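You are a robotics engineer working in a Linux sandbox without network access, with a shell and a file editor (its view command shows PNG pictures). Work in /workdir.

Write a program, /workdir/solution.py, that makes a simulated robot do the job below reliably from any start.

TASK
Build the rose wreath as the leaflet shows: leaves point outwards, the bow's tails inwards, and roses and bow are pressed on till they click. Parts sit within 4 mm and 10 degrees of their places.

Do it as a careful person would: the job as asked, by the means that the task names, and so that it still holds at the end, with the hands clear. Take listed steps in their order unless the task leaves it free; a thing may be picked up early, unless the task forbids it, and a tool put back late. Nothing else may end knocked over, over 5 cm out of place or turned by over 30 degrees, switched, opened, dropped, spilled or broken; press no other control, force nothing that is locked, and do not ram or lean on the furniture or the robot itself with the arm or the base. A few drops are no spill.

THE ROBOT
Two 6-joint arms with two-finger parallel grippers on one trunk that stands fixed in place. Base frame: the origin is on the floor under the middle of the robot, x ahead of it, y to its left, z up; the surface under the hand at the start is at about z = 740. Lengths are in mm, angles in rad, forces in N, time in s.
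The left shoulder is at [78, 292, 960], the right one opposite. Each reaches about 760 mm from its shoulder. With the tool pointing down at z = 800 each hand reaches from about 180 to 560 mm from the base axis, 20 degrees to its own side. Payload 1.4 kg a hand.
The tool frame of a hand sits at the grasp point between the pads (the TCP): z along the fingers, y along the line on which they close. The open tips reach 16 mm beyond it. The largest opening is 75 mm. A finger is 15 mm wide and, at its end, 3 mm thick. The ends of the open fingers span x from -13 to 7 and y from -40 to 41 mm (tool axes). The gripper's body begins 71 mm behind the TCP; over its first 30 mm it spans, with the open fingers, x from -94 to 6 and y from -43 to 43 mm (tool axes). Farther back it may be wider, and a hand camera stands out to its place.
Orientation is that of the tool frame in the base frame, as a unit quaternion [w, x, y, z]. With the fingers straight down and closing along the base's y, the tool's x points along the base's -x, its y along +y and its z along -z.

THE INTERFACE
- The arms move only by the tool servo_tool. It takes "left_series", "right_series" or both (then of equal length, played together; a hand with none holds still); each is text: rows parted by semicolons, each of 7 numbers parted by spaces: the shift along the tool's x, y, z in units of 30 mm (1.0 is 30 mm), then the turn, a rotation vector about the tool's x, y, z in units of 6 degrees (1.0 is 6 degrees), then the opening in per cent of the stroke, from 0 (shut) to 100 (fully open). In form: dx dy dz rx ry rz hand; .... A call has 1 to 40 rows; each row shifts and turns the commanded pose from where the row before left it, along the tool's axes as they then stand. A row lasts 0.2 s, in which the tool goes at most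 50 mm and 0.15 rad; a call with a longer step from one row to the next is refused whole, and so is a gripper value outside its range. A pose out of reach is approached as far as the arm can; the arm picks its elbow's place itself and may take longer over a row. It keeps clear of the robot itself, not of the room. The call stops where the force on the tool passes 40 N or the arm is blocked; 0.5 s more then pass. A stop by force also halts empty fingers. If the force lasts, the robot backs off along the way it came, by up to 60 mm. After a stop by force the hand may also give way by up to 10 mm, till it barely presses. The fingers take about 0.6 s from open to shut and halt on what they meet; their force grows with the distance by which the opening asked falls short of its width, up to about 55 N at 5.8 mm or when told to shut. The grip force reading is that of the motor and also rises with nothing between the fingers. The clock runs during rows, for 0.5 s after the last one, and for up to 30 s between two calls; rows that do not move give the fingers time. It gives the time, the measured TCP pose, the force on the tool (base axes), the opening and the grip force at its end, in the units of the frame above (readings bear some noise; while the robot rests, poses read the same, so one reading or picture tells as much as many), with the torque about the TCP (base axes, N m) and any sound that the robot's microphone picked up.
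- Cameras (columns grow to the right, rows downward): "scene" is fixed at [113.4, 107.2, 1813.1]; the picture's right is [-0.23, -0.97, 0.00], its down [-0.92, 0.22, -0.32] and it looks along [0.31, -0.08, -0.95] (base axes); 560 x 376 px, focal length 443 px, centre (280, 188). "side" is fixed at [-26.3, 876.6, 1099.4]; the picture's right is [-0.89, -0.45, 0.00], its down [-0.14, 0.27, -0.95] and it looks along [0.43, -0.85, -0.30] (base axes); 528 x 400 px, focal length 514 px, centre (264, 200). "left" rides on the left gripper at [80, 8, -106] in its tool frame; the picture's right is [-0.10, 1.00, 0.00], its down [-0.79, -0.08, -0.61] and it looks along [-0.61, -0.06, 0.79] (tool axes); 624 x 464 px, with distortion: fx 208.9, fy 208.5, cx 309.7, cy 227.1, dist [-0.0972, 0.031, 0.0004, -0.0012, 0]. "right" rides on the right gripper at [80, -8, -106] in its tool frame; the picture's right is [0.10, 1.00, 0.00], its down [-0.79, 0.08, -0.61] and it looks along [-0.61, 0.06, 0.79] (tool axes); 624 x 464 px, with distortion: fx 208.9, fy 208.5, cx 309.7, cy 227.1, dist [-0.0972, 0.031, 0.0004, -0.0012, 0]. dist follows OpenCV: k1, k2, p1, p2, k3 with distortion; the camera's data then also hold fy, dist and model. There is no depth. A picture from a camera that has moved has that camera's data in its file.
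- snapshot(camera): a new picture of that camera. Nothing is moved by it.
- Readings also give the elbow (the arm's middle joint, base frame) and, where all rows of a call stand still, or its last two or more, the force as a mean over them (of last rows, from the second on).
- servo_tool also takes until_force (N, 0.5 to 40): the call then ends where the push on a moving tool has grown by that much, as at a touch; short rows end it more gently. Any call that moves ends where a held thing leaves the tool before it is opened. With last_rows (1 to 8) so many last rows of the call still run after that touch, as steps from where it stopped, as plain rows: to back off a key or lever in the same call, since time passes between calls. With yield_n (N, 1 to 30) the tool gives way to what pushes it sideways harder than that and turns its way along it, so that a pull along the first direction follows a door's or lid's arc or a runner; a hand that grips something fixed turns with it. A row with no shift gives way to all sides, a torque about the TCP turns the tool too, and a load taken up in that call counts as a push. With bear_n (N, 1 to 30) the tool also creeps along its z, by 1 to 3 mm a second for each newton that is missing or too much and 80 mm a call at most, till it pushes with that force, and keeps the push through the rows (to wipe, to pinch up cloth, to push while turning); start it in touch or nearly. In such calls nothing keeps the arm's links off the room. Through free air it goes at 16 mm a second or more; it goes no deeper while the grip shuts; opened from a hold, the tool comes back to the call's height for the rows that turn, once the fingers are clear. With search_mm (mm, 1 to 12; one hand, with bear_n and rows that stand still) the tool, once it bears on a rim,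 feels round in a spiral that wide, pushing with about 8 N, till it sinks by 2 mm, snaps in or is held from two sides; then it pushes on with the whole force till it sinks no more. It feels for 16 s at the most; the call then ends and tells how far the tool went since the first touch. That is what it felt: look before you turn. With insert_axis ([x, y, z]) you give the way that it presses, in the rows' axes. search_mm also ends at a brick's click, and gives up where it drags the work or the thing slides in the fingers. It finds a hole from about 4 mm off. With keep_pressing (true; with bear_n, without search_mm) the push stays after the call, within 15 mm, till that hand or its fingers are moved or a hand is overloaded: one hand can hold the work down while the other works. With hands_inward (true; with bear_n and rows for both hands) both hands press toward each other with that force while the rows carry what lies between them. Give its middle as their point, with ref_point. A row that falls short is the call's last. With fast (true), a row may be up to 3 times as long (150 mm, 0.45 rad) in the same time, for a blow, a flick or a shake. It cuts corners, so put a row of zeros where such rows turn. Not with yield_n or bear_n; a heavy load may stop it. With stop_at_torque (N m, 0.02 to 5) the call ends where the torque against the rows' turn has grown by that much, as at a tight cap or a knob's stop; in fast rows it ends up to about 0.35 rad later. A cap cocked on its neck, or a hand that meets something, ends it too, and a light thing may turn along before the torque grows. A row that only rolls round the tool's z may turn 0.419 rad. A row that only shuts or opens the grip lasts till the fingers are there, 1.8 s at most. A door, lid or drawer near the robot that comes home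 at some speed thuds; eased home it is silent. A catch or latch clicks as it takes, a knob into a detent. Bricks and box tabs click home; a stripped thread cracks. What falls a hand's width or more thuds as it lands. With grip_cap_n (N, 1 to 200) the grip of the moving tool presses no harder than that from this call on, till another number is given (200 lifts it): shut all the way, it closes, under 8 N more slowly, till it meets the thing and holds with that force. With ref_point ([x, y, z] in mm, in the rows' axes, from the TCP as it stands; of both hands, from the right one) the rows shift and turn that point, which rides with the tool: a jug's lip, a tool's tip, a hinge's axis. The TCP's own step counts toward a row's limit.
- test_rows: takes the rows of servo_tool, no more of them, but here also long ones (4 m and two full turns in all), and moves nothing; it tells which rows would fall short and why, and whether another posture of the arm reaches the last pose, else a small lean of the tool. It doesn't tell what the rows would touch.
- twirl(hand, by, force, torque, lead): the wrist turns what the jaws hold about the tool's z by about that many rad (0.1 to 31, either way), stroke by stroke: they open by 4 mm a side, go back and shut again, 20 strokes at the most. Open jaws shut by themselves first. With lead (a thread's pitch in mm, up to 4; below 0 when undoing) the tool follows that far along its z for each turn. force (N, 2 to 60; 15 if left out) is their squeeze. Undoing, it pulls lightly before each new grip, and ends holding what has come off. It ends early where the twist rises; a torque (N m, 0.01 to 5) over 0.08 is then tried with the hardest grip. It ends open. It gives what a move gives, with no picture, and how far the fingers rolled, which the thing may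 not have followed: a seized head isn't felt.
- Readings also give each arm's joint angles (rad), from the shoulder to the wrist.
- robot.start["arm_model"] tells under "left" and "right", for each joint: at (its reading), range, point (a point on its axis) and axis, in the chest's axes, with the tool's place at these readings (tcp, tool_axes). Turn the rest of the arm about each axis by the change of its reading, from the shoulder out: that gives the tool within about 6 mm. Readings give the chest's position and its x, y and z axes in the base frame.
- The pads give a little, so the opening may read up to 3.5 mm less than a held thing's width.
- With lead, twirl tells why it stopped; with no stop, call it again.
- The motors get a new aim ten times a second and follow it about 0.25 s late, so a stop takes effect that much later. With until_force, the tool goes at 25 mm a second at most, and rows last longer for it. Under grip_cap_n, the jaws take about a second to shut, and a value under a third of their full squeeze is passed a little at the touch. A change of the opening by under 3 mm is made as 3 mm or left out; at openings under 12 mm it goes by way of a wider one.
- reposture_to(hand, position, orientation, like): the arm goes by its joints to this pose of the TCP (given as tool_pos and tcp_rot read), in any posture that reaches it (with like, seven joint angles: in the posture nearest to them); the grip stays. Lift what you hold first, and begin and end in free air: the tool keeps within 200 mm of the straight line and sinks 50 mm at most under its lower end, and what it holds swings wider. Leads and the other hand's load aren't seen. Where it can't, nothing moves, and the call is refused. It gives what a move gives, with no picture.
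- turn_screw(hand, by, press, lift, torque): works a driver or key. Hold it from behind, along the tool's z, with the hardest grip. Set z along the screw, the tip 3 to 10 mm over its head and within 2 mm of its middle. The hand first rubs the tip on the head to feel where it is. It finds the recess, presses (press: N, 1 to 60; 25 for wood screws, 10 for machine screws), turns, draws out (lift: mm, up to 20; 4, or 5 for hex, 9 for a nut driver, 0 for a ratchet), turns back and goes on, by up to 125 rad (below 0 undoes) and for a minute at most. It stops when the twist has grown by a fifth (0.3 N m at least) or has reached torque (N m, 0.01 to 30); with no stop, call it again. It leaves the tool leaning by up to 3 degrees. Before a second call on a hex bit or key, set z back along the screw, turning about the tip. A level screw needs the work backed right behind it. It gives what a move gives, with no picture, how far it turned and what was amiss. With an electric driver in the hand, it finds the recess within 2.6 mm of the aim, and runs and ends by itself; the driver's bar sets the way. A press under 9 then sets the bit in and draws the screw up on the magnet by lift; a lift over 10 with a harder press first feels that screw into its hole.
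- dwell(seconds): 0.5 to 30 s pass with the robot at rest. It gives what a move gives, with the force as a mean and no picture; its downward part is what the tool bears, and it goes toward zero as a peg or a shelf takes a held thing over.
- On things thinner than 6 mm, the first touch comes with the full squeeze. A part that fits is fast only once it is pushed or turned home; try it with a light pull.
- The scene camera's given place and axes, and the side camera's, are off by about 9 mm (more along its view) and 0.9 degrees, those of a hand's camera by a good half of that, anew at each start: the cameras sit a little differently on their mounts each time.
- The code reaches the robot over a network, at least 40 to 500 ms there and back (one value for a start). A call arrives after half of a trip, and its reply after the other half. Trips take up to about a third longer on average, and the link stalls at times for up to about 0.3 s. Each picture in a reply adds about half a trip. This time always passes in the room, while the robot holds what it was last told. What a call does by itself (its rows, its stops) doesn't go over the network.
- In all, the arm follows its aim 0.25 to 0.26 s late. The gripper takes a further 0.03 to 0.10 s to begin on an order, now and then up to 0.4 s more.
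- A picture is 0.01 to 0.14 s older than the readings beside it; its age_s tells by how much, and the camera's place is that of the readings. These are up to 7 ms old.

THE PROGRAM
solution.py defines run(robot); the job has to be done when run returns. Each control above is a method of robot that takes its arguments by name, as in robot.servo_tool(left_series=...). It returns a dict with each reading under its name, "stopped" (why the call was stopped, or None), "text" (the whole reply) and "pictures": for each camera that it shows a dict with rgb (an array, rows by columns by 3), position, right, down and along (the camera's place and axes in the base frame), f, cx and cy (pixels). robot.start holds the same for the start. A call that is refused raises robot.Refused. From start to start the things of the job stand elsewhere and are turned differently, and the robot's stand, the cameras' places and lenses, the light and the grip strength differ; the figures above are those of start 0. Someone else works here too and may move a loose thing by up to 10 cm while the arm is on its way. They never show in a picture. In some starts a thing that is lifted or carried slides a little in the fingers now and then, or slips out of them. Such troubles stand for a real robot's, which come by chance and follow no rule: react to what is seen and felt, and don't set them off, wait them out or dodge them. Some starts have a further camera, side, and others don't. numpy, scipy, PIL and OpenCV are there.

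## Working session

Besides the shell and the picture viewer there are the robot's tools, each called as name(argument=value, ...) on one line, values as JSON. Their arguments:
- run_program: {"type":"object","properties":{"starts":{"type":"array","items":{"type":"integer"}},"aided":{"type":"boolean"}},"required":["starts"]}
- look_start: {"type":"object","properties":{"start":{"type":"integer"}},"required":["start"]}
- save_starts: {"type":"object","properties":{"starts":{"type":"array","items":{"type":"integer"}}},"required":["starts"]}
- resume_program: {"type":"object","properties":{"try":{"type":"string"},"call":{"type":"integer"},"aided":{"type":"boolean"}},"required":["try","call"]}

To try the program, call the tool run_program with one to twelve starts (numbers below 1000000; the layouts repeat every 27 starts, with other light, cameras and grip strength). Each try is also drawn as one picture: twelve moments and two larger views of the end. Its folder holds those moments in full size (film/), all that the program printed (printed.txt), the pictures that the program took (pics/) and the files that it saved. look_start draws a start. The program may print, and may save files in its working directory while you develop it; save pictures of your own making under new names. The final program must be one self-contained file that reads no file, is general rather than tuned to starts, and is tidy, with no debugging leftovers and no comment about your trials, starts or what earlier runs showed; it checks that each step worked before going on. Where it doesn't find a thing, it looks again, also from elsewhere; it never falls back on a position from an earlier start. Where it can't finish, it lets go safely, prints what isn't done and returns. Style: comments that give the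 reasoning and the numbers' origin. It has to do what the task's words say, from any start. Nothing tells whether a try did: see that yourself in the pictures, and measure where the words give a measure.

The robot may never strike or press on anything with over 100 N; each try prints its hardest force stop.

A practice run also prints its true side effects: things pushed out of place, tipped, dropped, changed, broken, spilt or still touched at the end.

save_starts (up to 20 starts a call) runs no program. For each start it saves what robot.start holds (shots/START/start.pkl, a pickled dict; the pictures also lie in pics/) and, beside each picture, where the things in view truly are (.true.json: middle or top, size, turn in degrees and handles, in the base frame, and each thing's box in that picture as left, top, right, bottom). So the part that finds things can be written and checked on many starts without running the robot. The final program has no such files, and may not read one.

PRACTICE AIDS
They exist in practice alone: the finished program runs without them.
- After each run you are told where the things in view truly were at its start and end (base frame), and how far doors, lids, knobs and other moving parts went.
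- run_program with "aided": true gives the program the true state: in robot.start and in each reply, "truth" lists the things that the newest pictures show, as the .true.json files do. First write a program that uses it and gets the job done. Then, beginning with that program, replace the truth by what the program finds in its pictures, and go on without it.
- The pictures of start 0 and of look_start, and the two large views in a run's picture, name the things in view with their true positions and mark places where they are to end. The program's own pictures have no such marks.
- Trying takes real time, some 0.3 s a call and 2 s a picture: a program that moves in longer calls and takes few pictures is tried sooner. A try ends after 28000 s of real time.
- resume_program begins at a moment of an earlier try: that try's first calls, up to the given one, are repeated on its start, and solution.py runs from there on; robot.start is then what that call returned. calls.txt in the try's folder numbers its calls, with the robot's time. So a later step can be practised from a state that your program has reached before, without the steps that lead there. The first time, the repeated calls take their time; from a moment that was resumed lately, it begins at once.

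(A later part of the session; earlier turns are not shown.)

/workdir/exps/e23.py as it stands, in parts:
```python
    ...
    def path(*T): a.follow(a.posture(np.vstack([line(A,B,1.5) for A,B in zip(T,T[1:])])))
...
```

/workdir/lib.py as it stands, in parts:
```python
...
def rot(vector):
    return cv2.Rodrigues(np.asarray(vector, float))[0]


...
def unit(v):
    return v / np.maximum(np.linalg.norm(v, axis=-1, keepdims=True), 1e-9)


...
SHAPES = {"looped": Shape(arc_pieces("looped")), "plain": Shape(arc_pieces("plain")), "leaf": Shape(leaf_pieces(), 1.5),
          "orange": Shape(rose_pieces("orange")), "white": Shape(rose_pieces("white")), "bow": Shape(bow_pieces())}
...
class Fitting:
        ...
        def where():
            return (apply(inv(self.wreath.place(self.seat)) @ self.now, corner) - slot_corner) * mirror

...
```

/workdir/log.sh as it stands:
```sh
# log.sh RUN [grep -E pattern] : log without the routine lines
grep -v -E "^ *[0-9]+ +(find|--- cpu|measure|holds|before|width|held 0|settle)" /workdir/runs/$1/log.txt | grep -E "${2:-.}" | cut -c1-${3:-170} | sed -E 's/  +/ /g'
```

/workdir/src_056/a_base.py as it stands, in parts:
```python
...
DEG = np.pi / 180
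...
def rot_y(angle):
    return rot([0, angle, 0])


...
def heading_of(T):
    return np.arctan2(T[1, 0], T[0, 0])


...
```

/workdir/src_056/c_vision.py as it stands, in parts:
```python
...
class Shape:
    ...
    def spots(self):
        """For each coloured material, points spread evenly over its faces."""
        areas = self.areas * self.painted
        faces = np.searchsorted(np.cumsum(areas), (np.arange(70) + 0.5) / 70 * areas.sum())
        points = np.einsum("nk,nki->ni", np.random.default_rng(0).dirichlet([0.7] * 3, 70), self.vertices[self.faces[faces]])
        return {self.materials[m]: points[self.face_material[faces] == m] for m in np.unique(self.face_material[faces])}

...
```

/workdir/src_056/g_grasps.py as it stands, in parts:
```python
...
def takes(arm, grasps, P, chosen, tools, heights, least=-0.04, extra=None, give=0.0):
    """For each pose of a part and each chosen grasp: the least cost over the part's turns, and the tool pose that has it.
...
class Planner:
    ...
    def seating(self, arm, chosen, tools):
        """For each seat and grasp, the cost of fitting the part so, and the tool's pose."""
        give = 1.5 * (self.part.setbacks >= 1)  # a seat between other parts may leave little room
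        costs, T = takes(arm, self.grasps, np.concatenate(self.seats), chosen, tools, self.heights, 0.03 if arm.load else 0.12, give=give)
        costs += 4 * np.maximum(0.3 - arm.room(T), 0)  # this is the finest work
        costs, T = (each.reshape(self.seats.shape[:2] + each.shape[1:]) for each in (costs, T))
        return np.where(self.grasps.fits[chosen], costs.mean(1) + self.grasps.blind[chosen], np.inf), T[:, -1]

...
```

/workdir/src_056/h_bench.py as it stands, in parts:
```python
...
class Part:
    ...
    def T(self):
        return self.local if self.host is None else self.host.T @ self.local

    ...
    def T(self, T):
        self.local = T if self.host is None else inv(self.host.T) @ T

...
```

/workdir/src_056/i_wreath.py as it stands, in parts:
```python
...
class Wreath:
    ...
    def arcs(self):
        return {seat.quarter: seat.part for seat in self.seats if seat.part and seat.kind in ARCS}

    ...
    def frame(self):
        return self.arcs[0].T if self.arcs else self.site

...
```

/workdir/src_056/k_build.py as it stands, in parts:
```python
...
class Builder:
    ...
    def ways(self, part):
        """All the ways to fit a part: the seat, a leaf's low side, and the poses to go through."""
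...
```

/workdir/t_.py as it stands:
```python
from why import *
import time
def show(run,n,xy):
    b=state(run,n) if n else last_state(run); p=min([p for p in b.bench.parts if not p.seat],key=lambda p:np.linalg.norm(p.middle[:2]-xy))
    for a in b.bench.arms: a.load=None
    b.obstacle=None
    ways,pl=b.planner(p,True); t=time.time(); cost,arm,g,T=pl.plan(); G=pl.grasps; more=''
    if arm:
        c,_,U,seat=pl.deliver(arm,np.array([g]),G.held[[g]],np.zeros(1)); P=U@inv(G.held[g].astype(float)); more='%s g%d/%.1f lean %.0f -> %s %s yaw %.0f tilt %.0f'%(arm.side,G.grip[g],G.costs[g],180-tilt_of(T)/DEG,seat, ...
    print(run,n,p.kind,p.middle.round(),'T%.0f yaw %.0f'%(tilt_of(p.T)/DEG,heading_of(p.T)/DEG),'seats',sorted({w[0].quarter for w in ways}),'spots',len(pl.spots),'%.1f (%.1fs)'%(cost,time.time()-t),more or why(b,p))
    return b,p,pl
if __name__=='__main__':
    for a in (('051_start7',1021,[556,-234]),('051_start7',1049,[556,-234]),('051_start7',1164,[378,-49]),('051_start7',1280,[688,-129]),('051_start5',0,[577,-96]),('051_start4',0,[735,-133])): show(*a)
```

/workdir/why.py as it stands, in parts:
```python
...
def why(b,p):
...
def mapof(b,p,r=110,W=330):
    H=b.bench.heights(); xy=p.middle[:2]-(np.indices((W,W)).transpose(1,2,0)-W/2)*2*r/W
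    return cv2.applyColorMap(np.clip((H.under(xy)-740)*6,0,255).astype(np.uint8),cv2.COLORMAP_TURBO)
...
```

```bash
cd /workdir && export OMP_NUM_THREADS=1 && cat > tmp/t2.py <<'E'
import sys; sys.path.insert(0,'/workdir')
from t_ import *
np.set_printoptions(precision=2,suppress=True,linewidth=200)
b,p,pl=show('056_start4',1084,[466,227])
print('site',b.wreath.frame[:3,3].round(),heading_of(b.wreath.frame)/DEG, 'failed',p.failed,p.setbacks); print(why(b,p))
g=pl.grasps
for w in b.ways(p): print(w[0].quarter,w[0].degrees,w[1],w[2][-1][:3,3].round(),round(heading_of(w[2][-1])/DEG))
plain=pl.plain(rot_y(34*DEG)); print(len(plain))
for arm in b.bench.arms:
    c=pl.seating(arm,plain,g.held[plain])[0]
    t=takes(arm,g,p.T[None],plain,g.tools[plain],pl.heights)[0][0]
    print(arm.side,[(int(np.isfinite(r).sum()),float(r.min().round(1))) for r in c],'takes',np.isfinite(t).sum(),t.min())
print(pl.spots.round(1).tolist())
P,c=pl.releases
for i in np.argsort(c)[:8]: print(P[i][:3,3].round(),round(heading_of(P[i])/DEG),c[i].round(1))
cv2.imwrite('tmp/a.png',mapof(b,b.wreath.arcs[0],400,560))
E
python3 tmp/t2.py; for s in 10 21; do echo; ./log.sh 056_start$s "FETCH leaf|SETBACK|plan|push|BRING|!!" 125 | cut -c1-118 | tail -26; done
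```

```text
056_start4 1084 leaf [466. 228. 756.] T34 yaw -0 seats [0] spots 14 9.5 (0.7s) left g1/2.1 lean 49 -> None [ 505. -223.  764.] yaw -60 tilt 34
site [435. -49. 740.] -1.1272406213723751 failed set() 5.0
l g0 835/202/309 0.0; l g1 111/39/65 1.8; l g2 64/0/0 ; l g3 288/8/22 5.2; l g4 298/13/26 5.2; r g0 53/6/11 2.2; r g1 31/8/17 3.8; r g3 389/15/41 5.2
0 28.2 -1 [512. -10. 754.] 27
0 28.2 1 [512. -10. 754.] 27
30
left [(0, inf), (0, inf)] takes 11 0.004185318946838379
right [(3, 0.5), (3, 0.5)] takes 0 inf
[[635.1, -108.3, 0.5], [635.1, 11.7, 0.5], [599.1, 83.7, 0.5], [671.1, -48.3, 0.6], [671.1, 71.7, 0.7], [695.1, -144.3, 0.7], [467.1, 227.7, 0.7], [707.1, 11.7, 0.7], [731.1, -84.3, 0.7], [563.1, 239.7, 0.8], [707.1, 131.7, 0.8], [719.1, -216.3, 0.8], [503.1, 287.7, 0.9], [515.1, -240.3, 0.9]]
[ 505. -223.  764.] -60 4.7
[ 515. -261.  764.] 90 4.7
[ 515. -220.  764.] -90 4.7
[ 525. -258.  764.] 120 5.0
[ 505. -258.  764.] 60 5.1
[ 512. -220.  768.] -78 6.0
[ 518. -261.  768.] 102 6.0
[ 503. -224.  768.] -48 6.0

 739 plan 9.8 right grip 4 cost 2.0 lean 26 room 0.32 at [ 573.9 -103.1 751.4]
 741 SETBACK the leaf may have been moved
 741 FETCH leaf [ 573.9 -103.1 751.4] tilt 64
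 745 plan 9.8 right grip 4 cost 2.0 lean 27 room 0.31 at [ 574.2 -103.5 750.5]
 756 BRING 7.6 seat None [ 561.4 -119.2 773.5] lean 58 room 0.53
 763 FETCH leaf [ 568.7 -107.6 754.6] tilt 25
 768 plan 9.7 right grip 4 cost 2.0 lean 23 room 0.19 at [571.7 -97.2 746.4]
 770 SETBACK the leaf may have been moved
 770 FETCH leaf [571.7 -97.2 746.4] tilt 58
 774 plan 9.8 right grip 4 cost 2.0 lean 24 room 0.28 at [569.7 -95.3 750.9]
 784 BRING 7.6 seat None [ 559.8 -118.2 772.8] lean 58 room 0.53
 793 FETCH leaf [ 570.7 -107.2 756.8] tilt 25
 798 plan 9.8 right grip 4 cost 2.0 lean 24 room 0.31 at [ 569.9 -115.9 752.8]
 800 SETBACK the leaf may have been moved
 800 FETCH leaf [ 569.9 -115.9 752.8] tilt 69
 804 plan 9.7 right grip 4 cost 2.0 lean 22 room 0.21 at [ 572.2 -116.5 749.2]
 816 BRING 7.6 seat None [ 562. -118.8 773.1] lean 57 room 0.42
 824 FETCH leaf [ 566.4 -107.2 757. ] tilt 25
 828 plan 9.6 right grip 4 cost 2.0 lean 17 room 0.20 at [ 565.7 -114.4 751.1]
 830 SETBACK the leaf may have been moved
 830 FETCH leaf [ 565.7 -114.4 751.1] tilt 65
 834 plan 9.7 right grip 4 cost 2.0 lean 17 room 0.20 at [ 566.7 -114.6 750.3]
 849 BRING 7.6 seat None [ 561.8 -118.6 773. ] lean 57 room 0.42
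 858 FETCH leaf [ 567.7 -106.1 755.2] tilt 25
 863 plan 9.7 right grip 4 cost 2.0 lean 21 room 0.26 at [ 568. -111.8 750.7]
 865 SETBACK the leaf may have been moved

 874 FETCH leaf [577.8 158.2 754.7] tilt 25
 879 plan 9.7 left grip 4 cost 2.0 lean 22 room 0.18 at [578.7 155.9 750.1]
 892 BRING 7.4 seat None [566.7 150.7 773.9] lean 57 room 0.35
 896 !! ['stopped in row 4 (left hand): the held thing left the tool; the commanded pose is now the measured one']
 896 SETBACK stopped in row 4 (left hand): the held thing left the tool; the commanded pose is now the measured one
 908 FETCH leaf [612.4 193.3 754.6] tilt 166
 912 push 1.5 instead of inf left [606.4 214.8 744.9] [-52.3 -38.5 0. ] [ 0.5 -0.1 -0.9]
 932 FETCH leaf [572.1 162.7 754.6] tilt 167
 943 push 1.4 instead of 23.8 left [614. 204.7 745. ] [-64.5 -8.1 0. ] [ 0.2 -0.4 -0.9]
 961 FETCH leaf [559.1 179.9 754. ] tilt 167
 966 push 1.0 instead of inf left [528.4 174.6 742. ] [34.5 -5.7 0. ] [ 0.1 -0. -1. ]
 985 FETCH leaf [584.4 178.9 755.3] tilt 167
 990 plan 24.5 left grip 2 cost 4.6 lean 45 room 0.14 at [576.1 184.1 756.3]
1000 BRING 18.1 seat None [375.8 -64.5 776.3] lean 54 room 0.71
1007 FETCH leaf [397.8 -82.7 771.6] tilt 79
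1013 plan 9.2 left grip 4 cost 2.0 lean 28 room 0.47 at [397.3 -82.7 762.5]
1016 SETBACK the leaf may have been moved
1016 FETCH leaf [397.3 -82.7 762.5] tilt 64
1021 plan 9.2 left grip 4 cost 2.0 lean 26 room 0.46 at [396.9 -82.8 762.1]
1029 BRING 7.7 seat None [483.4 417.4 787.2] lean 43 room 0.31
1039 FETCH leaf [494.2 411.2 764.3] tilt 46
1043 plan 9.3 left grip 4 cost 2.0 lean 22 room 0.55 at [495.5 407.9 762.4]
1054 BRING 7.2 seat None [565.5 162.2 768.2] lean 47 room 0.32
1061 FETCH leaf [577.3 158.8 750.6] tilt 47
1066 plan 9.6 left grip 4 cost 2.0 lean 22 room 0.30 at [580.1 158.9 749. ]
1075 BRING 7.4 seat None [567.3 151.6 772.9] lean 57 room 0.35
```

View /workdir/tmp/a.png

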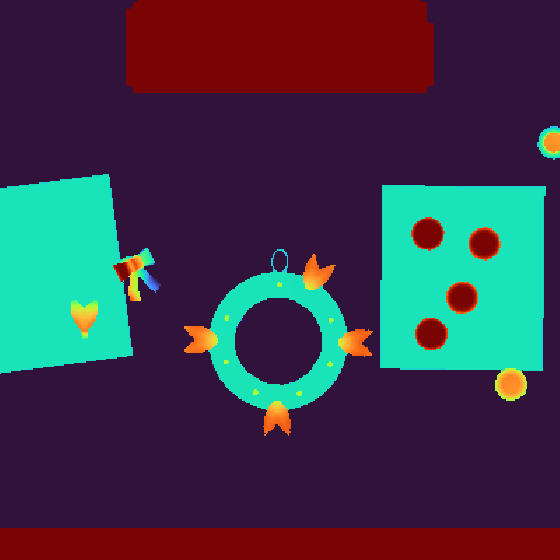

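```bash
cd /workdir && export OMP_NUM_THREADS=1 && cat > tmp/t7.py <<'E'
import sys; sys.path.insert(0,'/workdir')
from lib import *
s=SHAPES['leaf']; V=s.vertices
for name,w in (('shell',s.areas),('stem heavy',s.areas*np.where(s.middles[:,0]<3,2.0,1))):
    com=w@s.middles/w.sum(); print(name,com.round(1))
    def fall(up):
        for _ in range(1500):
            v=V[(V@up).argmin()]-com; g=v-up*(v@up); up=unit(up+0.006*unit(g))
        return up
    rest=rot_y(34*DEG)
    for py in (-34,-18,0,18,34,50):
        row=[]
        for rx in (0,12,18,24,30,36,42):
            u=fall((rot(np.array([rx,py,0])*DEG)@rest)[2]); row.append('%4.0f/%3.0f'%(np.arccos(u[2])/DEG,np.arcsin(u[1])/DEG))
        print(py,*row)
E
python3 tmp/t7.py; for r in runs/056_*; do s=$(basename $r); grep -B4 "fell short" $r/log.txt | grep -vE "cpu|measure" | sed -E 's/  +/ /g' | cut -c1-260 | grep -E "!!|plan|push|BRING" | sed "s/^/$s/"; done
```

```text
shell [15.4 -0.  12.1]
-34   34/  0   34/ -0   35/  0   34/ -0   64/ 64   63/ 63   64/ 64
-18   34/ -0   34/  0   34/  0   34/  0   34/ -0   62/ 62   64/ 64
0   35/  0   34/ -0   34/  0   35/ -0   34/  0   35/  0   64/ 64
18   35/  0   34/  0   35/  0   35/ -0   35/ -0   35/  0   35/  0
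34   35/  0   35/  0   34/  0   35/  0   34/  0   34/ -0   35/ -0
50   34/  0   34/  0   35/ -0   34/  0   34/ -0   35/ -0   63/ 63
stem heavy [12.2 -0.   9.6]
-34   34/  0   34/ -0   35/ -0   34/  0   68/ 67   68/ 67   68/ 67
-18   34/  0   34/ -0   35/  0   35/  0   34/ -0   68/ 67   68/ 67
0   34/  0   35/ -0   34/  0   35/ -0   35/ -0   34/ -0   67/ 67
18   35/ -0   35/ -0   35/  0   34/  0   34/ -0   35/  0   67/ 67
34   34/ -0   34/  0   35/  0   35/  0   35/  0   35/ -0   68/ 67
50   34/ -0   34/  0   34/ -0   34/  0   34/  0   35/  0   67/ 67
056_start131038 !! ["right hand out of reach, approached as far as the arm can: row 1 (row 1: the arm would meet the robot's body; short by 25.0 mm and 0.07 rad)"]
056_start131039 !! ["right hand out of reach, approached as far as the arm can: row 1 (row 1: the arm would meet the robot's body; short by 24.0 mm and 0.07 rad)"]
056_start131064 !! ["right hand out of reach, approached as far as the arm can: row 1 (row 1: the arm would meet the robot's body; short by 25.0 mm and 0.07 rad)"]
056_start131065 !! ["right hand out of reach, approached as far as the arm can: row 1 (row 1: the arm would meet the robot's body; short by 25.0 mm and 0.07 rad)"]
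056_start4 558 push 17.4 instead of 19.1 right [ 746.6 -162.3 745.4] [-48.9 34.8 0. ] [ 0.6 0.5 -0.6]
056_start4 558 plan 19.1 right grip 3 cost 5.8 lean 59 room 0.29 at [ 732.6 -127.2 741.2]
056_start6 402 !! ['left hand out of reach, approached as far as the arm can: row 1 (row 1: the arm would meet the other arm; short by 24.0 mm and 0.087 rad)']
056_start6 403 !! ['right hand out of reach, approached as far as the arm can: row 1 (row 1: the arm would meet the other arm; short by 27.0 mm and 0.035 rad)']
```

```bash
cd /workdir && for r in runs/056_*; do s=$(basename $r); ./log.sh $s "FETCH|plan|BRING" 150 | awk -v s=$s '/FETCH/{if(p){print s,g,"-> predicted",$NF; p=0; w=1}} /plan/{if(w){print "      next:",$4,$6,$8; w=0} g=$0; k=($6>=2)} /BRING/{if(k&&/None/){p=1}}' | sed -E 's/room.*\]//' | tr '\n' ' ' | sed -E 's/056_/\n/g; s/ +/ /g' | grep -E "grip [34] cost 2" | head -3; done; ./log.sh 056_start13 "FETCH|SETBACK|plan|push|BRING|!!" 125 | sed -n 14,48p
```

```text
start10 687 plan 11.0 right grip 4 cost 2.0 lean 28 -> predicted 25 next: right 4 2.0 
start10 710 plan 9.7 right grip 4 cost 2.0 lean 18 -> predicted 25 next: right 4 2.0 
start10 745 plan 9.8 right grip 4 cost 2.0 lean 27 -> predicted 25 next: right 4 2.0 
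start2 528 plan 10.1 right grip 3 cost 2.2 lean 18 -> predicted 24 next: right 3 2.0 
start2 551 plan 9.4 right grip 3 cost 2.0 lean 22 -> predicted 47 next: right 3 2.0 
start2 572 plan 9.4 right grip 3 cost 2.0 lean 18 -> predicted 47 next: right 3 2.0 
start21 364 plan 8.8 right grip 4 cost 2.0 lean 40 -> predicted 46 next: left 4 2.0 
start21 389 plan 9.5 left grip 4 cost 2.0 lean 18 -> predicted 47 next: left 4 2.0 
start21 427 plan 9.4 left grip 4 cost 2.0 lean 18 -> predicted 47 next: left 4 2.0 
start4 1015 plan 14.0 left grip 3 cost 2.0 lean 49 -> predicted 38 next: left 1 2.1 
start6 436 plan 9.7 right grip 4 cost 2.0 lean 40 -> predicted 46 next: left 4 2.0 
start6 467 plan 9.6 left grip 4 cost 2.0 lean 18 -> predicted 3 next: right 0 0.1 
 158 plan 3.8 right grip 3 cost 1.6 lean 38 room 0.09 at [687.9 -31.3 750.2]
 168 BRING 0.4 seat (0, 0) [499.6 -77.6 760.2] lean 37 room 0.59
 180 FETCH plain [677.1 261.9 760.1] tilt 17
 185 push 13.5 instead of inf left [677.6 339.8 744.8] [ 8.2 -34. 0. ] [ 0.6 -0. -0.8]
 206 FETCH plain [679.6 241.3 761.4] tilt 18
 211 push 14.1 instead of inf left [680.8 316.3 743.5] [ 9.5 -33.7 0. ] [ 0.6 -0.1 -0.8]
 230 FETCH plain [689.7 225.5 759.9] tilt 15
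 235 push 14.5 instead of inf left [679.5 296.8 744.8] [ 5.3 -34.6 0. ] [ 0.6 -0.1 -0.8]
 252 FETCH plain [693.8 205.4 759.1] tilt 13
 257 SETBACK no grasp for the plain arc
 257 FETCH plain [698.6 202.2 752.1] tilt 0
 261 push 14.8 instead of inf left [677.8 271.5 743. ] [ 28.2 -20.7 0. ] [ 0.5 -0.1 -0.9]
 279 FETCH plain [714.3 192.6 752.1] tilt 0
 284 SETBACK no grasp for the plain arc
 284 FETCH plain [562.9 243.7 765.6] tilt 0
 288 plan 0.9 left grip 0 cost 0.2 lean 15 room 0.14 at [560.3 244.9 765.5]
 301 BRING 0.9 seat (1, 0) [432.5 45.6 759.6] lean 15 room 0.47
 334 FETCH plain [494.9 239.1 765.7] tilt 0
 340 plan 2.4 left grip 1 cost 1.1 lean 22 room 0.41 at [493.1 238.4 765.5]
 350 BRING 0.3 seat (3, 0) [ 407.7 -107.9 761.1] lean 22 room 0.25
 407 FETCH plain [706.1 192.2 751.5] tilt 0
 412 push 15.4 instead of inf left [679.9 232.7 743. ] [25.3 24.1 0. ] [ 0.5 -0.1 -0.9]
 430 FETCH plain [721.1 203.3 751.5] tilt 0
 435 SETBACK no grasp for the plain arc
 435 FETCH plain [713.7 191.8 750.3] tilt 0
 439 push 15.7 instead of inf left [715.1 260.4 743.5] [ 21.4 -27.7 0. ] [ 0.6 -0.1 -0.8]
 463 FETCH plain [725.3 174.4 751.7] tilt 0
 468 SETBACK no grasp for the plain arc
 468 FETCH plain [716.8 173.2 750.7] tilt 0
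 472 push 16.2 instead of inf left [709.9 233.7 743.5] [ 13.8 -32.1 0. ] [ 0.6 -0.1 -0.8]
 492 FETCH plain [724.9 153.7 750.9] tilt 0
 497 SETBACK no grasp for the plain arc
 497 FETCH plain [720.9 171.4 750.6] tilt 0
 501 push 16.3 instead of inf left [719.2 230.3 743.5] [ 16.5 -30.8 0. ] [ 0.6 -0.1 -0.8]
 519 FETCH plain [731.7 154. 750.3] tilt 0
```

```bash
cd /workdir && wc -l src/* && cat src/g_grasps.py
```

```text
   193 src/a_base.py
   228 src/b_arm.py
   333 src/c_vision.py
   141 src/d_shapes.py
   128 src/e_calib.py
   111 src/f_space.py
   219 src/fa_find.py
   302 src/g_grasps.py
   259 src/h_bench.py
   165 src/i_wreath.py
   212 src/j_fitting.py
   321 src/k_build.py
  2612 total
# ---------------------------------------------------------------- grasps

APPROACH = 38.0  # the straight run along the fingers before a grasp and after a release


def grips(kind):
    """Pairs of faces that the fingers can close on: middle, direction, width, cost, and whether the part can be fitted so."""
    across = [rot_z(angle)[:, 0] for angle in np.arange(0, 180, 15) * DEG]
    if kind in ROSES:
        return [([0, 0, 20], [1, 0, 0], 44, 0, True), ([0, 0, 4], [1, 0, 0], 26, 0.8, False)]
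    if kind == "leaf":
        return [([24, 0, 17.3], [0, 1, 0], 37.2, 0, True), ([0, 0, 0], [0, 1, 0], 6.9, 1.5, False), ([0, 0, -4], [1, 0, 0], 3, 2, False)] + \
               [([25, 12 * side, 18], unit(np.array([-0.25, -0.2 * side, 1])), 3, 2, False) for side in (-1, 1)]
    if kind == "bow":
        return [([0, 0, 20], [1, 0, 0], 19, 0.2, True), ([0, 0, 18], [0, 1, 0], 62.6, 0, True)] + \
               [([0, 0, 4], way, 26, 1.5, False) for way in across[::2]]
    return [([*polar(RING_MID, angle), 9.5], rot_z(angle * DEG)[:, 0], 34.6, abs(angle) / 30, True) for angle in (0, -15, 15, -29, 29)] + \
           [([*polar(RING_MID, angle), 18.5], way, 5.7, 2.5, False) for angle in PEGS[kind] for way in across]


class Grasps:
    """All the ways to hold one kind of part, as tool poses in the part's frame."""

    DEPTHS = {5: 0.0, 8: 0.05, 11: 0.25, 13: 0.6}  # the tool's z at the contact, and the cost of so little overlap
    # For a part that is hard to reach, a grasp may be askew, or to one side so that one finger passes it closely.
    # The part then lines up as the fingers close.  The numbers are a turn in degrees and a shift along the tool's y.
    SKEWS = [(0 * UP, 0)] + [(rot_y(way) @ [angle, 0, 0], 0) for angle in (12, 24) for way in np.arange(0, 360, 60) * DEG] + \
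            [(np.array([angle, 0, 0]), aside) for angle in (-24, -12, 0, 12, 24) for aside in (-4, 4)]

    def __init__(self, kind):
        self.points = thin(SHAPES[kind].surface, 2.5 if kind != "leaf" else 1.5).astype(np.float32)
        # A rose is the same at every turn about its axis.
        self.turns = np.array([pose(rot_z(angle * DEG)) for angle in range(0, 360, 15 if kind in ROSES else 360)])
        rounds = np.array([rot_y(angle) @ rot_z(flip) for angle in np.arange(0, 360, 7.5) * DEG for flip in (0, np.pi)])
        columns = []
        for grip, (middle, way, width, cost, fits) in enumerate(grips(kind)):
            frame = Rotation.align_vectors([way], [[0, 1, 0]])[0].as_matrix()
            for depth, shallow in self.DEPTHS.items():
                straight = stack(frame @ rounds, middle) @ pose(None, [0, 0, -depth])
                for skew, aside in self.SKEWS[:1 if cost > 2 else 13 if kind in ROSES else None]:
                    angle = np.linalg.norm(skew)
                    turns = frame @ rounds @ rot(skew * DEG) if aside else frame @ rot(skew * DEG) @ rounds
                    tools = stack(turns, middle) @ pose(None, [0, aside, -depth])
                    numbers = width, cost + shallow + angle / 6 + 0.3 * abs(aside), fits and angle < 15, grip, aside
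                    columns.append((tools.astype(np.float32), straight.astype(np.float32), *(np.full(len(rounds), x) for x in numbers)))
        self.tools, self.held, self.widths, self.costs, self.fits, self.grip, self.aside = (np.concatenate(column) for column in zip(*columns))
        # From above, a rose's petals hide its socket from the hand's camera, and so its tilt.
        self.blind = (kind in ROSES) * 0.7 * ramp(unit(spread_out(self.held, np.array([[80, 0, -106]]))[:, 0])[:, 2], 0.75, 0.95)
        self.needs, self.skewed = np.full(len(self.tools), -1.0), (self.tools != self.held).any((1, 2))

    def spans(self, tools, beside):
        """How far the part reaches towards either finger; endless if it meets the body."""
        local = (self.points - tools[:, None, :3, 3]) @ tools[:, :3, :3]
        x, y, z = np.moveaxis(local, -1, 0)
        between_fingers = (z < 16 + beside) & (x < 7 + beside) & (x > finger_back(z) - beside)
        return np.where(z.min(1) < -55, np.inf, [np.where(between_fingers, side * y, -75).max(1) for side in (-1, 1)])

    def opening(self, chosen):
        """The opening that each grasp needs; endless where the fingers would close on something else, or slip over an edge."""
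        unknown = np.unique(chosen[self.needs[chosen] < 0])
        for some in batches(unknown, 200):
            wide = 2 * self.spans(self.tools[some], 3.0).max(0)
            sound = (2 * self.spans(self.held[some], 0.5).max(0) < self.widths[some] + 4) & (wide < 67)
            sound &= ~self.skewed[some] | (self.spans(self.tools[some], -2.0).sum(0) > 0.88 * self.widths[some] - 2.5)
            self.needs[some] = np.where(sound, np.minimum(wide + 14 - 2 * np.abs(self.aside[some]), 75), np.inf)
        return self.needs[chosen]


grasps_of = functools.lru_cache(Grasps)


def leaning(arm, point, angles):
    """Turns of a tool at a point, from how far it points outwards and sideways and how it is rolled."""
    out, side, roll = angles.T
    azimuth = np.arctan2(*(point[:2] - arm.kin.foot)[::-1])
    return (Rotation.from_euler("ZYX", np.c_[azimuth + 0 * out, -out, side]) * Rotation.from_rotvec(np.outer(roll, UP))).as_matrix() @ TOOL_DOWN


def effort(arm, T, width, least):
    """What it costs an arm to work at each tool pose; endless if a joint has less room than the least."""
    costs = np.full(len(T), np.inf)
    above = np.flatnonzero((T[:, 2, 2] < -0.5) & (T[:, 2, 3] + 16 * T[:, 2, 2] - np.abs(T[:, 2, 1]) * (width / 2 + 3) > TABLE - 3))
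    for likely in batches(above, 20000) if len(above) else ():
        room = np.minimum(arm.room(T[likely]), arm.room(T[likely] @ pose(None, [0, 0, -APPROACH])))
        # The joints' jitter grows as the arm nears a stop or stretches out.
        costs[likely] = np.where(room > least, 5 * np.maximum(0.2 - room, 0) + 15 * np.maximum(0.06 - room, 0) + 2 * (1 + T[likely, 2, 2]), np.inf)
    return costs


def hindrance(T, opening, width, heights, give):
    """What the things around add to that, when the hand comes in along its fingers and shuts them; give is taken off the margins."""
    back = [T @ pose(None, [0, 0, -APPROACH * share]) for share in (0.3, 0.65, 1)]
    good = np.isfinite(opening)
    for poses, widths in ((T, opening), (T, width), *((poses, opening) for poses in back)):
        good[good] = heights.free(poses[good], widths[good], -give, -1.5 * give)
    roomy = good.copy()
    roomy[good] = heights.free(T[good], opening[good], 4, 1.5) & heights.free(back[0][good], opening[good], 4, 3)
    return np.where(good, 0.8 * ~roomy, np.inf)


def takes(arm, grasps, P, chosen, tools, heights, least=-0.04, extra=None, give=0.0):
    """For each pose of a part and each chosen grasp: the least cost over the part's turns, and the tool pose that has it.

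    Where an extra cost for each pair is given, only the cheapest pair of all is sure to be worked out."""
    T = P[:, None, None].astype(np.float32) @ (grasps.turns @ tools[:, None]).astype(np.float32)
    shape, T = T.shape[:3], T.reshape(-1, 4, 4)
    numbers = np.broadcast_to(chosen[:, None], shape).ravel()
    bounds = effort(arm, T, grasps.widths[numbers], least) + (0 if extra is None else np.repeat(extra.ravel(), shape[2]))
    order, costs = np.argsort(bounds)[:np.isfinite(bounds).sum()], np.full(len(T), np.inf)
    for begin in range(0, len(order), 500):
        some = order[begin:begin + 500]
        if extra is not None and costs.min() <= bounds[some[0]]:
            break
        # A part never lies in the fingers quite as planned, which is what the margins were for.
        costs[some] = bounds[some] + hindrance(T[some], grasps.opening(numbers[some]), grasps.widths[numbers[some]], heights, give + 2 * bool(arm.load))
    best = costs.reshape(shape).argmin(2) + shape[2] * np.arange(shape[0] * shape[1]).reshape(shape[:2])
    return costs[best], T[best].astype(float)


def varied(tools, costs, count):
    """The cheapest of each bunch of grasps that point alike."""
    order, cell = np.argsort(costs)[:np.isfinite(costs).sum()], 0.15
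    while len(order) > count:
        features = np.c_[tools[order, :3, 2] / cell, tools[order, :3, 0] / 1.2, tools[order, :3, 3] / (150 * cell)]
        order, cell = order[np.sort(np.unique(features.round(), axis=0, return_index=True)[1])], cell * 1.3
        if cell > 1:
            break
    return order[:count]


class Planner:
    """Works out the next move for one loose part: to a seat, or to a spot from which it can be brought there."""

    DETOUR = 3.0  # the cost of putting a part down and taking it up again

    def __init__(self, arms, part, seats, direct, heights, reserved, spots):
        """seats holds, for each way to fit the part, the poses that it goes through; direct tells whether it is due.

        reserved is heights with the wreath's place filled, and spots are places to put it down, each with a cost."""
        self.arms, self.part, self.seats, self.direct = arms, part, seats, direct
        self.heights, self.reserved, self.spots, self.grasps = heights, reserved, spots, grasps_of(part.kind)

    def seating(self, arm, chosen, tools):
        """For each seat and grasp, the cost of fitting the part so, and the tool's pose."""
        give = 1.5 * (self.part.setbacks >= 1)  # a seat between other parts may leave little room
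        costs, T = takes(arm, self.grasps, np.concatenate(self.seats), chosen, tools, self.heights, 0.03 if arm.load else 0.12, give=give)
        costs += 4 * np.maximum(0.3 - arm.room(T), 0)  # this is the finest work
        costs, T = (each.reshape(self.seats.shape[:2] + each.shape[1:]) for each in (costs, T))
        return np.where(self.grasps.fits[chosen], costs.mean(1) + self.grasps.blind[chosen], np.inf), T[:, -1]

    def plain(self, R):
        """The plain grasps that a bare top allows, when the part lies on it with this turn."""
        grasps, bare = self.grasps, Heights()
        T = resting(self.part.shape, R[None], np.array([[500.0, 0]]), bare) @ grasps.tools
        chosen = np.flatnonzero((grasps.costs < 1.3) & (T[:, 2, 2] < -0.6))
        chosen = chosen[np.isfinite(hindrance(T[chosen], grasps.opening(chosen), grasps.widths[chosen], bare, 0))]
        return chosen[grasps.costs[chosen] < grasps.costs[chosen].min(initial=1.3) + 0.52]

    def onward(self, P, spots, plain):
        """What it will cost to go on from each pose, perhaps by way of others among them; spots are the costs of lying there."""
        grasps, taking, ends = self.grasps, [np.full((len(P), 1), np.inf)], [[np.inf]]
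        for arm in self.arms if len(plain) else ():
            rest = self.seating(arm, plain, grasps.held[plain])[0].min(0)
            some = varied(grasps.tools[plain], np.minimum(rest, 9) + grasps.costs[plain], 36)
            taking.append(takes(arm, grasps, P, plain[some], grasps.tools[plain[some]], self.heights, 0.05)[0] + grasps.costs[plain[some]])
            ends.append(rest[some])
        taking, ends = np.hstack(taking), np.concatenate(ends)
        for _ in range(3):
            costs = (taking + ends).min(1)
            ends = np.minimum(ends, self.DETOUR + (taking + (costs + spots)[:, None]).min(0, initial=np.inf))
        # Where no plain grasp leads on, nearer and more upright is better.
        distance = np.linalg.norm(P[:, :2, 3] - self.seats[:, -1, :2, 3].mean(0), axis=1)
        return np.where(np.isfinite(costs), costs, 3 * self.DETOUR + distance / 100 + 2 * (1 - P[:, 2, 2])) + spots

    def releases(self):
        """Poses in which the part may be let go, and what each costs; it may lean, as long as it falls the right way."""
        kind, poses, costs = self.part.kind, [], []
        # A part that lies the wrong way up may have to be turned in two goes.
        tilts = RESTS[kind][:1] + [tilt for tilt in RESTS[kind] if self.part.T[2, 2] < 0.7 and 45 < np.hypot(*tilt) < 90]
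        for tilt in tilts:
            rest, yaws = rot(np.r_[tilt, 0] * DEG), np.arange(0, 360, 30 if any(tilt) or kind not in ROSES else 360) * DEG
            R = np.tile([rot_z(yaw) for yaw in yaws], (len(self.spots), 1, 1))
            spots = np.repeat(self.spots, len(yaws), 0)
            P = resting(self.part.shape, R @ rest, spots[:, :2], self.heights)
            under = self.reserved.under(spread_out(P, self.part.shape.sparse), 8)
            flat = (np.ptp(under, axis=1) < 1) & (under[:, 0] < BOARD_TOP + 1)
            R, spots, onward = R[flat], spots[flat], self.onward(P[flat], spots[flat, 2], self.plain(rest))
            leans = np.vstack([0 * UP, circle(18, 0, 4)])
            if kind == "leaf" and len(tilts) > 1 and tilt == tilts[0]:  # it only topples over its tips from 68 degrees on
                leans = np.vstack([leans, circle(34, 0, 8), [0, 50, 0]])
            for lean in leans * DEG:
                poses.append(resting(self.part.shape, R @ rot(lean) @ rest, spots[:, :2], self.heights))
                costs.append(self.DETOUR + onward + 4 * np.linalg.norm(lean))
        return pose(None, 1.5 * UP) @ np.concatenate(poses), np.concatenate(costs)

    def deliver(self, arm, chosen, tools, spent):
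        """The cheapest end for any of some grasps: the cost, the grasp's place in the list, the tool's pose and the seat's number."""
        best = (np.inf, None, None, None)
        if self.direct:
            costs, T = self.seating(arm, chosen, tools)
            seat, i = np.unravel_index((costs + spent).argmin(), costs.shape)
            best = (costs[seat, i] + spent[i], i, T[seat, i], seat)
        if best[0] > spent.min() + self.DETOUR + 0.5 and len(self.releases[1]):
            some = varied(tools, spent, 36)
            costs, T = takes(arm, self.grasps, self.releases[0], chosen[some], tools[some], self.heights, -0.03 if arm.load else 0.03, self.releases[1][:, None] + spent[some])
            spot, i = np.unravel_index(costs.argmin(), costs.shape)
            best = min(best, (costs[spot, i], some[i], T[spot, i], None), key=lambda each: each[0])
        return best

    def plan(self):
        """The cost of the whole move, the arm, the grasp and the tool's pose at the part; awkward grasps are only tried in need."""
        grasps, best = self.grasps, (np.inf, None, None, None)
        fixed = slotted(self.part.shape, self.part.T)
        for low, high in ((0, 0.7), (0.7, 2.4), (2.4, 9)):
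            if best[0] < low + self.DETOUR + 1:
                break
            chosen, options = np.flatnonzero((grasps.costs >= low) & (grasps.costs < high) & ~(grasps.skewed & fixed)), []
            for arm in self.arms:
                (costs,), (T,) = takes(arm, grasps, self.part.T[None], chosen, grasps.tools[chosen], self.heights)
                spent = costs + grasps.costs[chosen] + 1.5 * np.array([(arm.side, grasps.grip[i]) in self.part.failed for i in chosen])
                good = varied(grasps.tools[chosen], spent, 250)
                options += [(spent[good].min(), arm, chosen[good], spent[good], T[good])] if len(good) else []
            for least, arm, numbers, spent, T in sorted(options, key=lambda option: option[0]):
                if least < best[0]:
                    cost, i, _, _ = self.deliver(arm, numbers, grasps.held[numbers], spent)
                    best = (cost, arm, numbers[i], T[i]) if cost < best[0] else best
        return best

    # ---- pushing

    def outlooks(self, moves):
        """What it will cost to take the part up after each of some moves along the table."""
        part, grasps, heights = self.part, self.grasps, self.heights
        rest = rot_z(heading_of(part.T)) @ rot(np.r_[RESTS[part.kind][0], 0] * DEG)
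        ends = spread_out(moves, part.middle[None])[:, 0]
        P = resting(part.shape, moves[:, :3, :3] @ rest, ends[:, :2], heights)
        # Where no plain grasp will do, it is the better the less the arm has to stretch.
        costs = 3 + np.maximum(np.min([np.linalg.norm(ends[:, :2] - arm.kin.foot, axis=1) for arm in self.arms], 0) - 450, 0) / 20
        uneven = np.ptp(heights.under(spread_out(P, part.shape.sparse)), axis=1) > 1
        plain = self.plain(rest)
        plain = plain[varied(grasps.tools[plain], grasps.costs[plain], 40)]
        for arm in self.arms:
            costs = np.minimum(costs, takes(arm, grasps, P, plain, grasps.tools[plain], heights, 0.05)[0].min(1) + 1.5 * uneven)
        # It must not run into anything higher than what it rests on, nor come nearer to the table's edge than it is or than 50 mm.
        points = apply(part.T, part.shape.sparse)
        level = np.maximum(heights.under(points), np.quantile(heights.under(points), 0.8))
        edge = Heights(0 * heights.top, heights.table).room(np.vstack([part.middle, ends]), 0)
        return np.where(edge[1:] > min(edge[0], 50), costs + 15 * (heights.under(spread_out(moves, points)) > level + 2).mean(1), np.inf)

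    def strokes(self):
        """Ways to push the part with a fingertip: where it starts, its move, and the part's own move in part and in full."""
        part, points = self.part, apply(self.part.T, self.grasps.points)
        spots = part.middle + at_height(grid(*[np.arange(-2.7, 2.7, 0.06) * part.shape.size] * 2), 0)
        spots[:, 2] = self.heights.under(spots, 6) + 1.5
        gaps = np.where(points[:, 2] > spots[:, 2:] + 1.5, cdist(spots[:, :2], points[:, :2]), np.inf)
        ring = np.abs(gaps.min(1) - 10) < 1.2  # the shut tips are 14 by 6 mm
        spots, touched = spots[ring], points[gaps[ring].argmin(1)]
        some = np.unique((spots / (0.25 * part.shape.size)).round(), axis=0, return_index=True)[1]
        for spot, point, skew in ((spots[i], touched[i], skew) for i in some for skew in (-0.55, 0, 0.55)):
            way, turn, moves = rot_z(skew) @ unit((point - spot) * [1, 1, 0]), 0, [np.eye(4)]
            if way @ part.T[:3, 2] > 0 and abs(part.T[2, 1]) > 0.7:  # on its side, it is to topple back, not over
                continue
            # The touched point goes with the finger, and the part swings round it as a dragged thing does, till it slips off.
            for run in range(5, 61, 5):
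                lever = rot_z(turn) @ ((point - part.middle) * [1, 1, 0])
                turn += 5 * np.cross(lever, way)[2] / (lever @ lever + 1.2 * part.shape.size ** 2)
                moves.append(nudge(np.eye(4), np.r_[run * way, turn * UP], point))
                slips = abs(turn - skew) > 0.95
                if run > 10 and (slips or run in (30, 60)):
                    start = point - 10 * way
                    yield np.r_[start[:2], spot[2]], (run + 5) * way, moves[len(moves) * 2 // 3], moves[-1]
                if slips:
                    break

    def push(self):
        """The best push with shut fingers, for a part that is hard to take: its cost, the arm, the tool's first pose and its move."""
        part, best = self.part, (np.inf, None, None, None)
        whole, alone = (heights.including([(part.shape, part.T)]) for heights in (self.heights, Heights()))
        strokes = list(self.strokes())
        if not strokes:
            return best
        starts, moves, *stages = (np.array(column) for column in zip(*strokes))
        outlooks = np.mean([self.outlooks(stage) for stage in stages], 0)
        for arm in self.arms:
            R = leaning(arm, part.middle, grid(np.linspace(-0.2, 1.03, 8), [-0.4, 0, 0.4], np.arange(-1.6, 1.7, 0.4)))
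            # The lowest corner of the fingers' end is to be at the start's height.
            T = stack(R, starts[:, None] - 16 * R[:, :, 2] + np.outer(np.abs(R[:, 2, :2]) @ [7, 3], UP)).reshape(-1, 4, 4)
            ways, costs = np.repeat(moves, len(R), 0), np.repeat(outlooks, len(R)) + effort(arm, T, 0, -0.02)
            for some in batches(np.argsort(costs), 500):
                if costs[some[0]] >= best[0]:
                    break
                totals = costs[some] + hindrance(T[some], np.zeros(len(some)), np.zeros(len(some)), whole, 0)
                tips = spread_out(stack(np.eye(3), 8 * unit(ways[some])) @ T[some], TIPS)
                touch = np.where(tips[..., 2] < alone.under(tips), tips[..., 2], 0).max(1) - apply(part.T, part.shape.sparse)[:, 2].min()
                totals += np.where(touch > 0, touch / part.shape.size * 4, np.inf)  # a push high up tips a part over
                for share in (0.35, 0.7, 1):
                    later = stack(np.eye(3), share * ways[some]) @ T[some]
                    totals[~self.heights.free(later, 0) | (arm.room(later) < -0.02)] = np.inf
                if totals.min() < best[0]:
                    best = totals.min(), arm, T[some[totals.argmin()]], ways[some[totals.argmin()]]
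        return best
```

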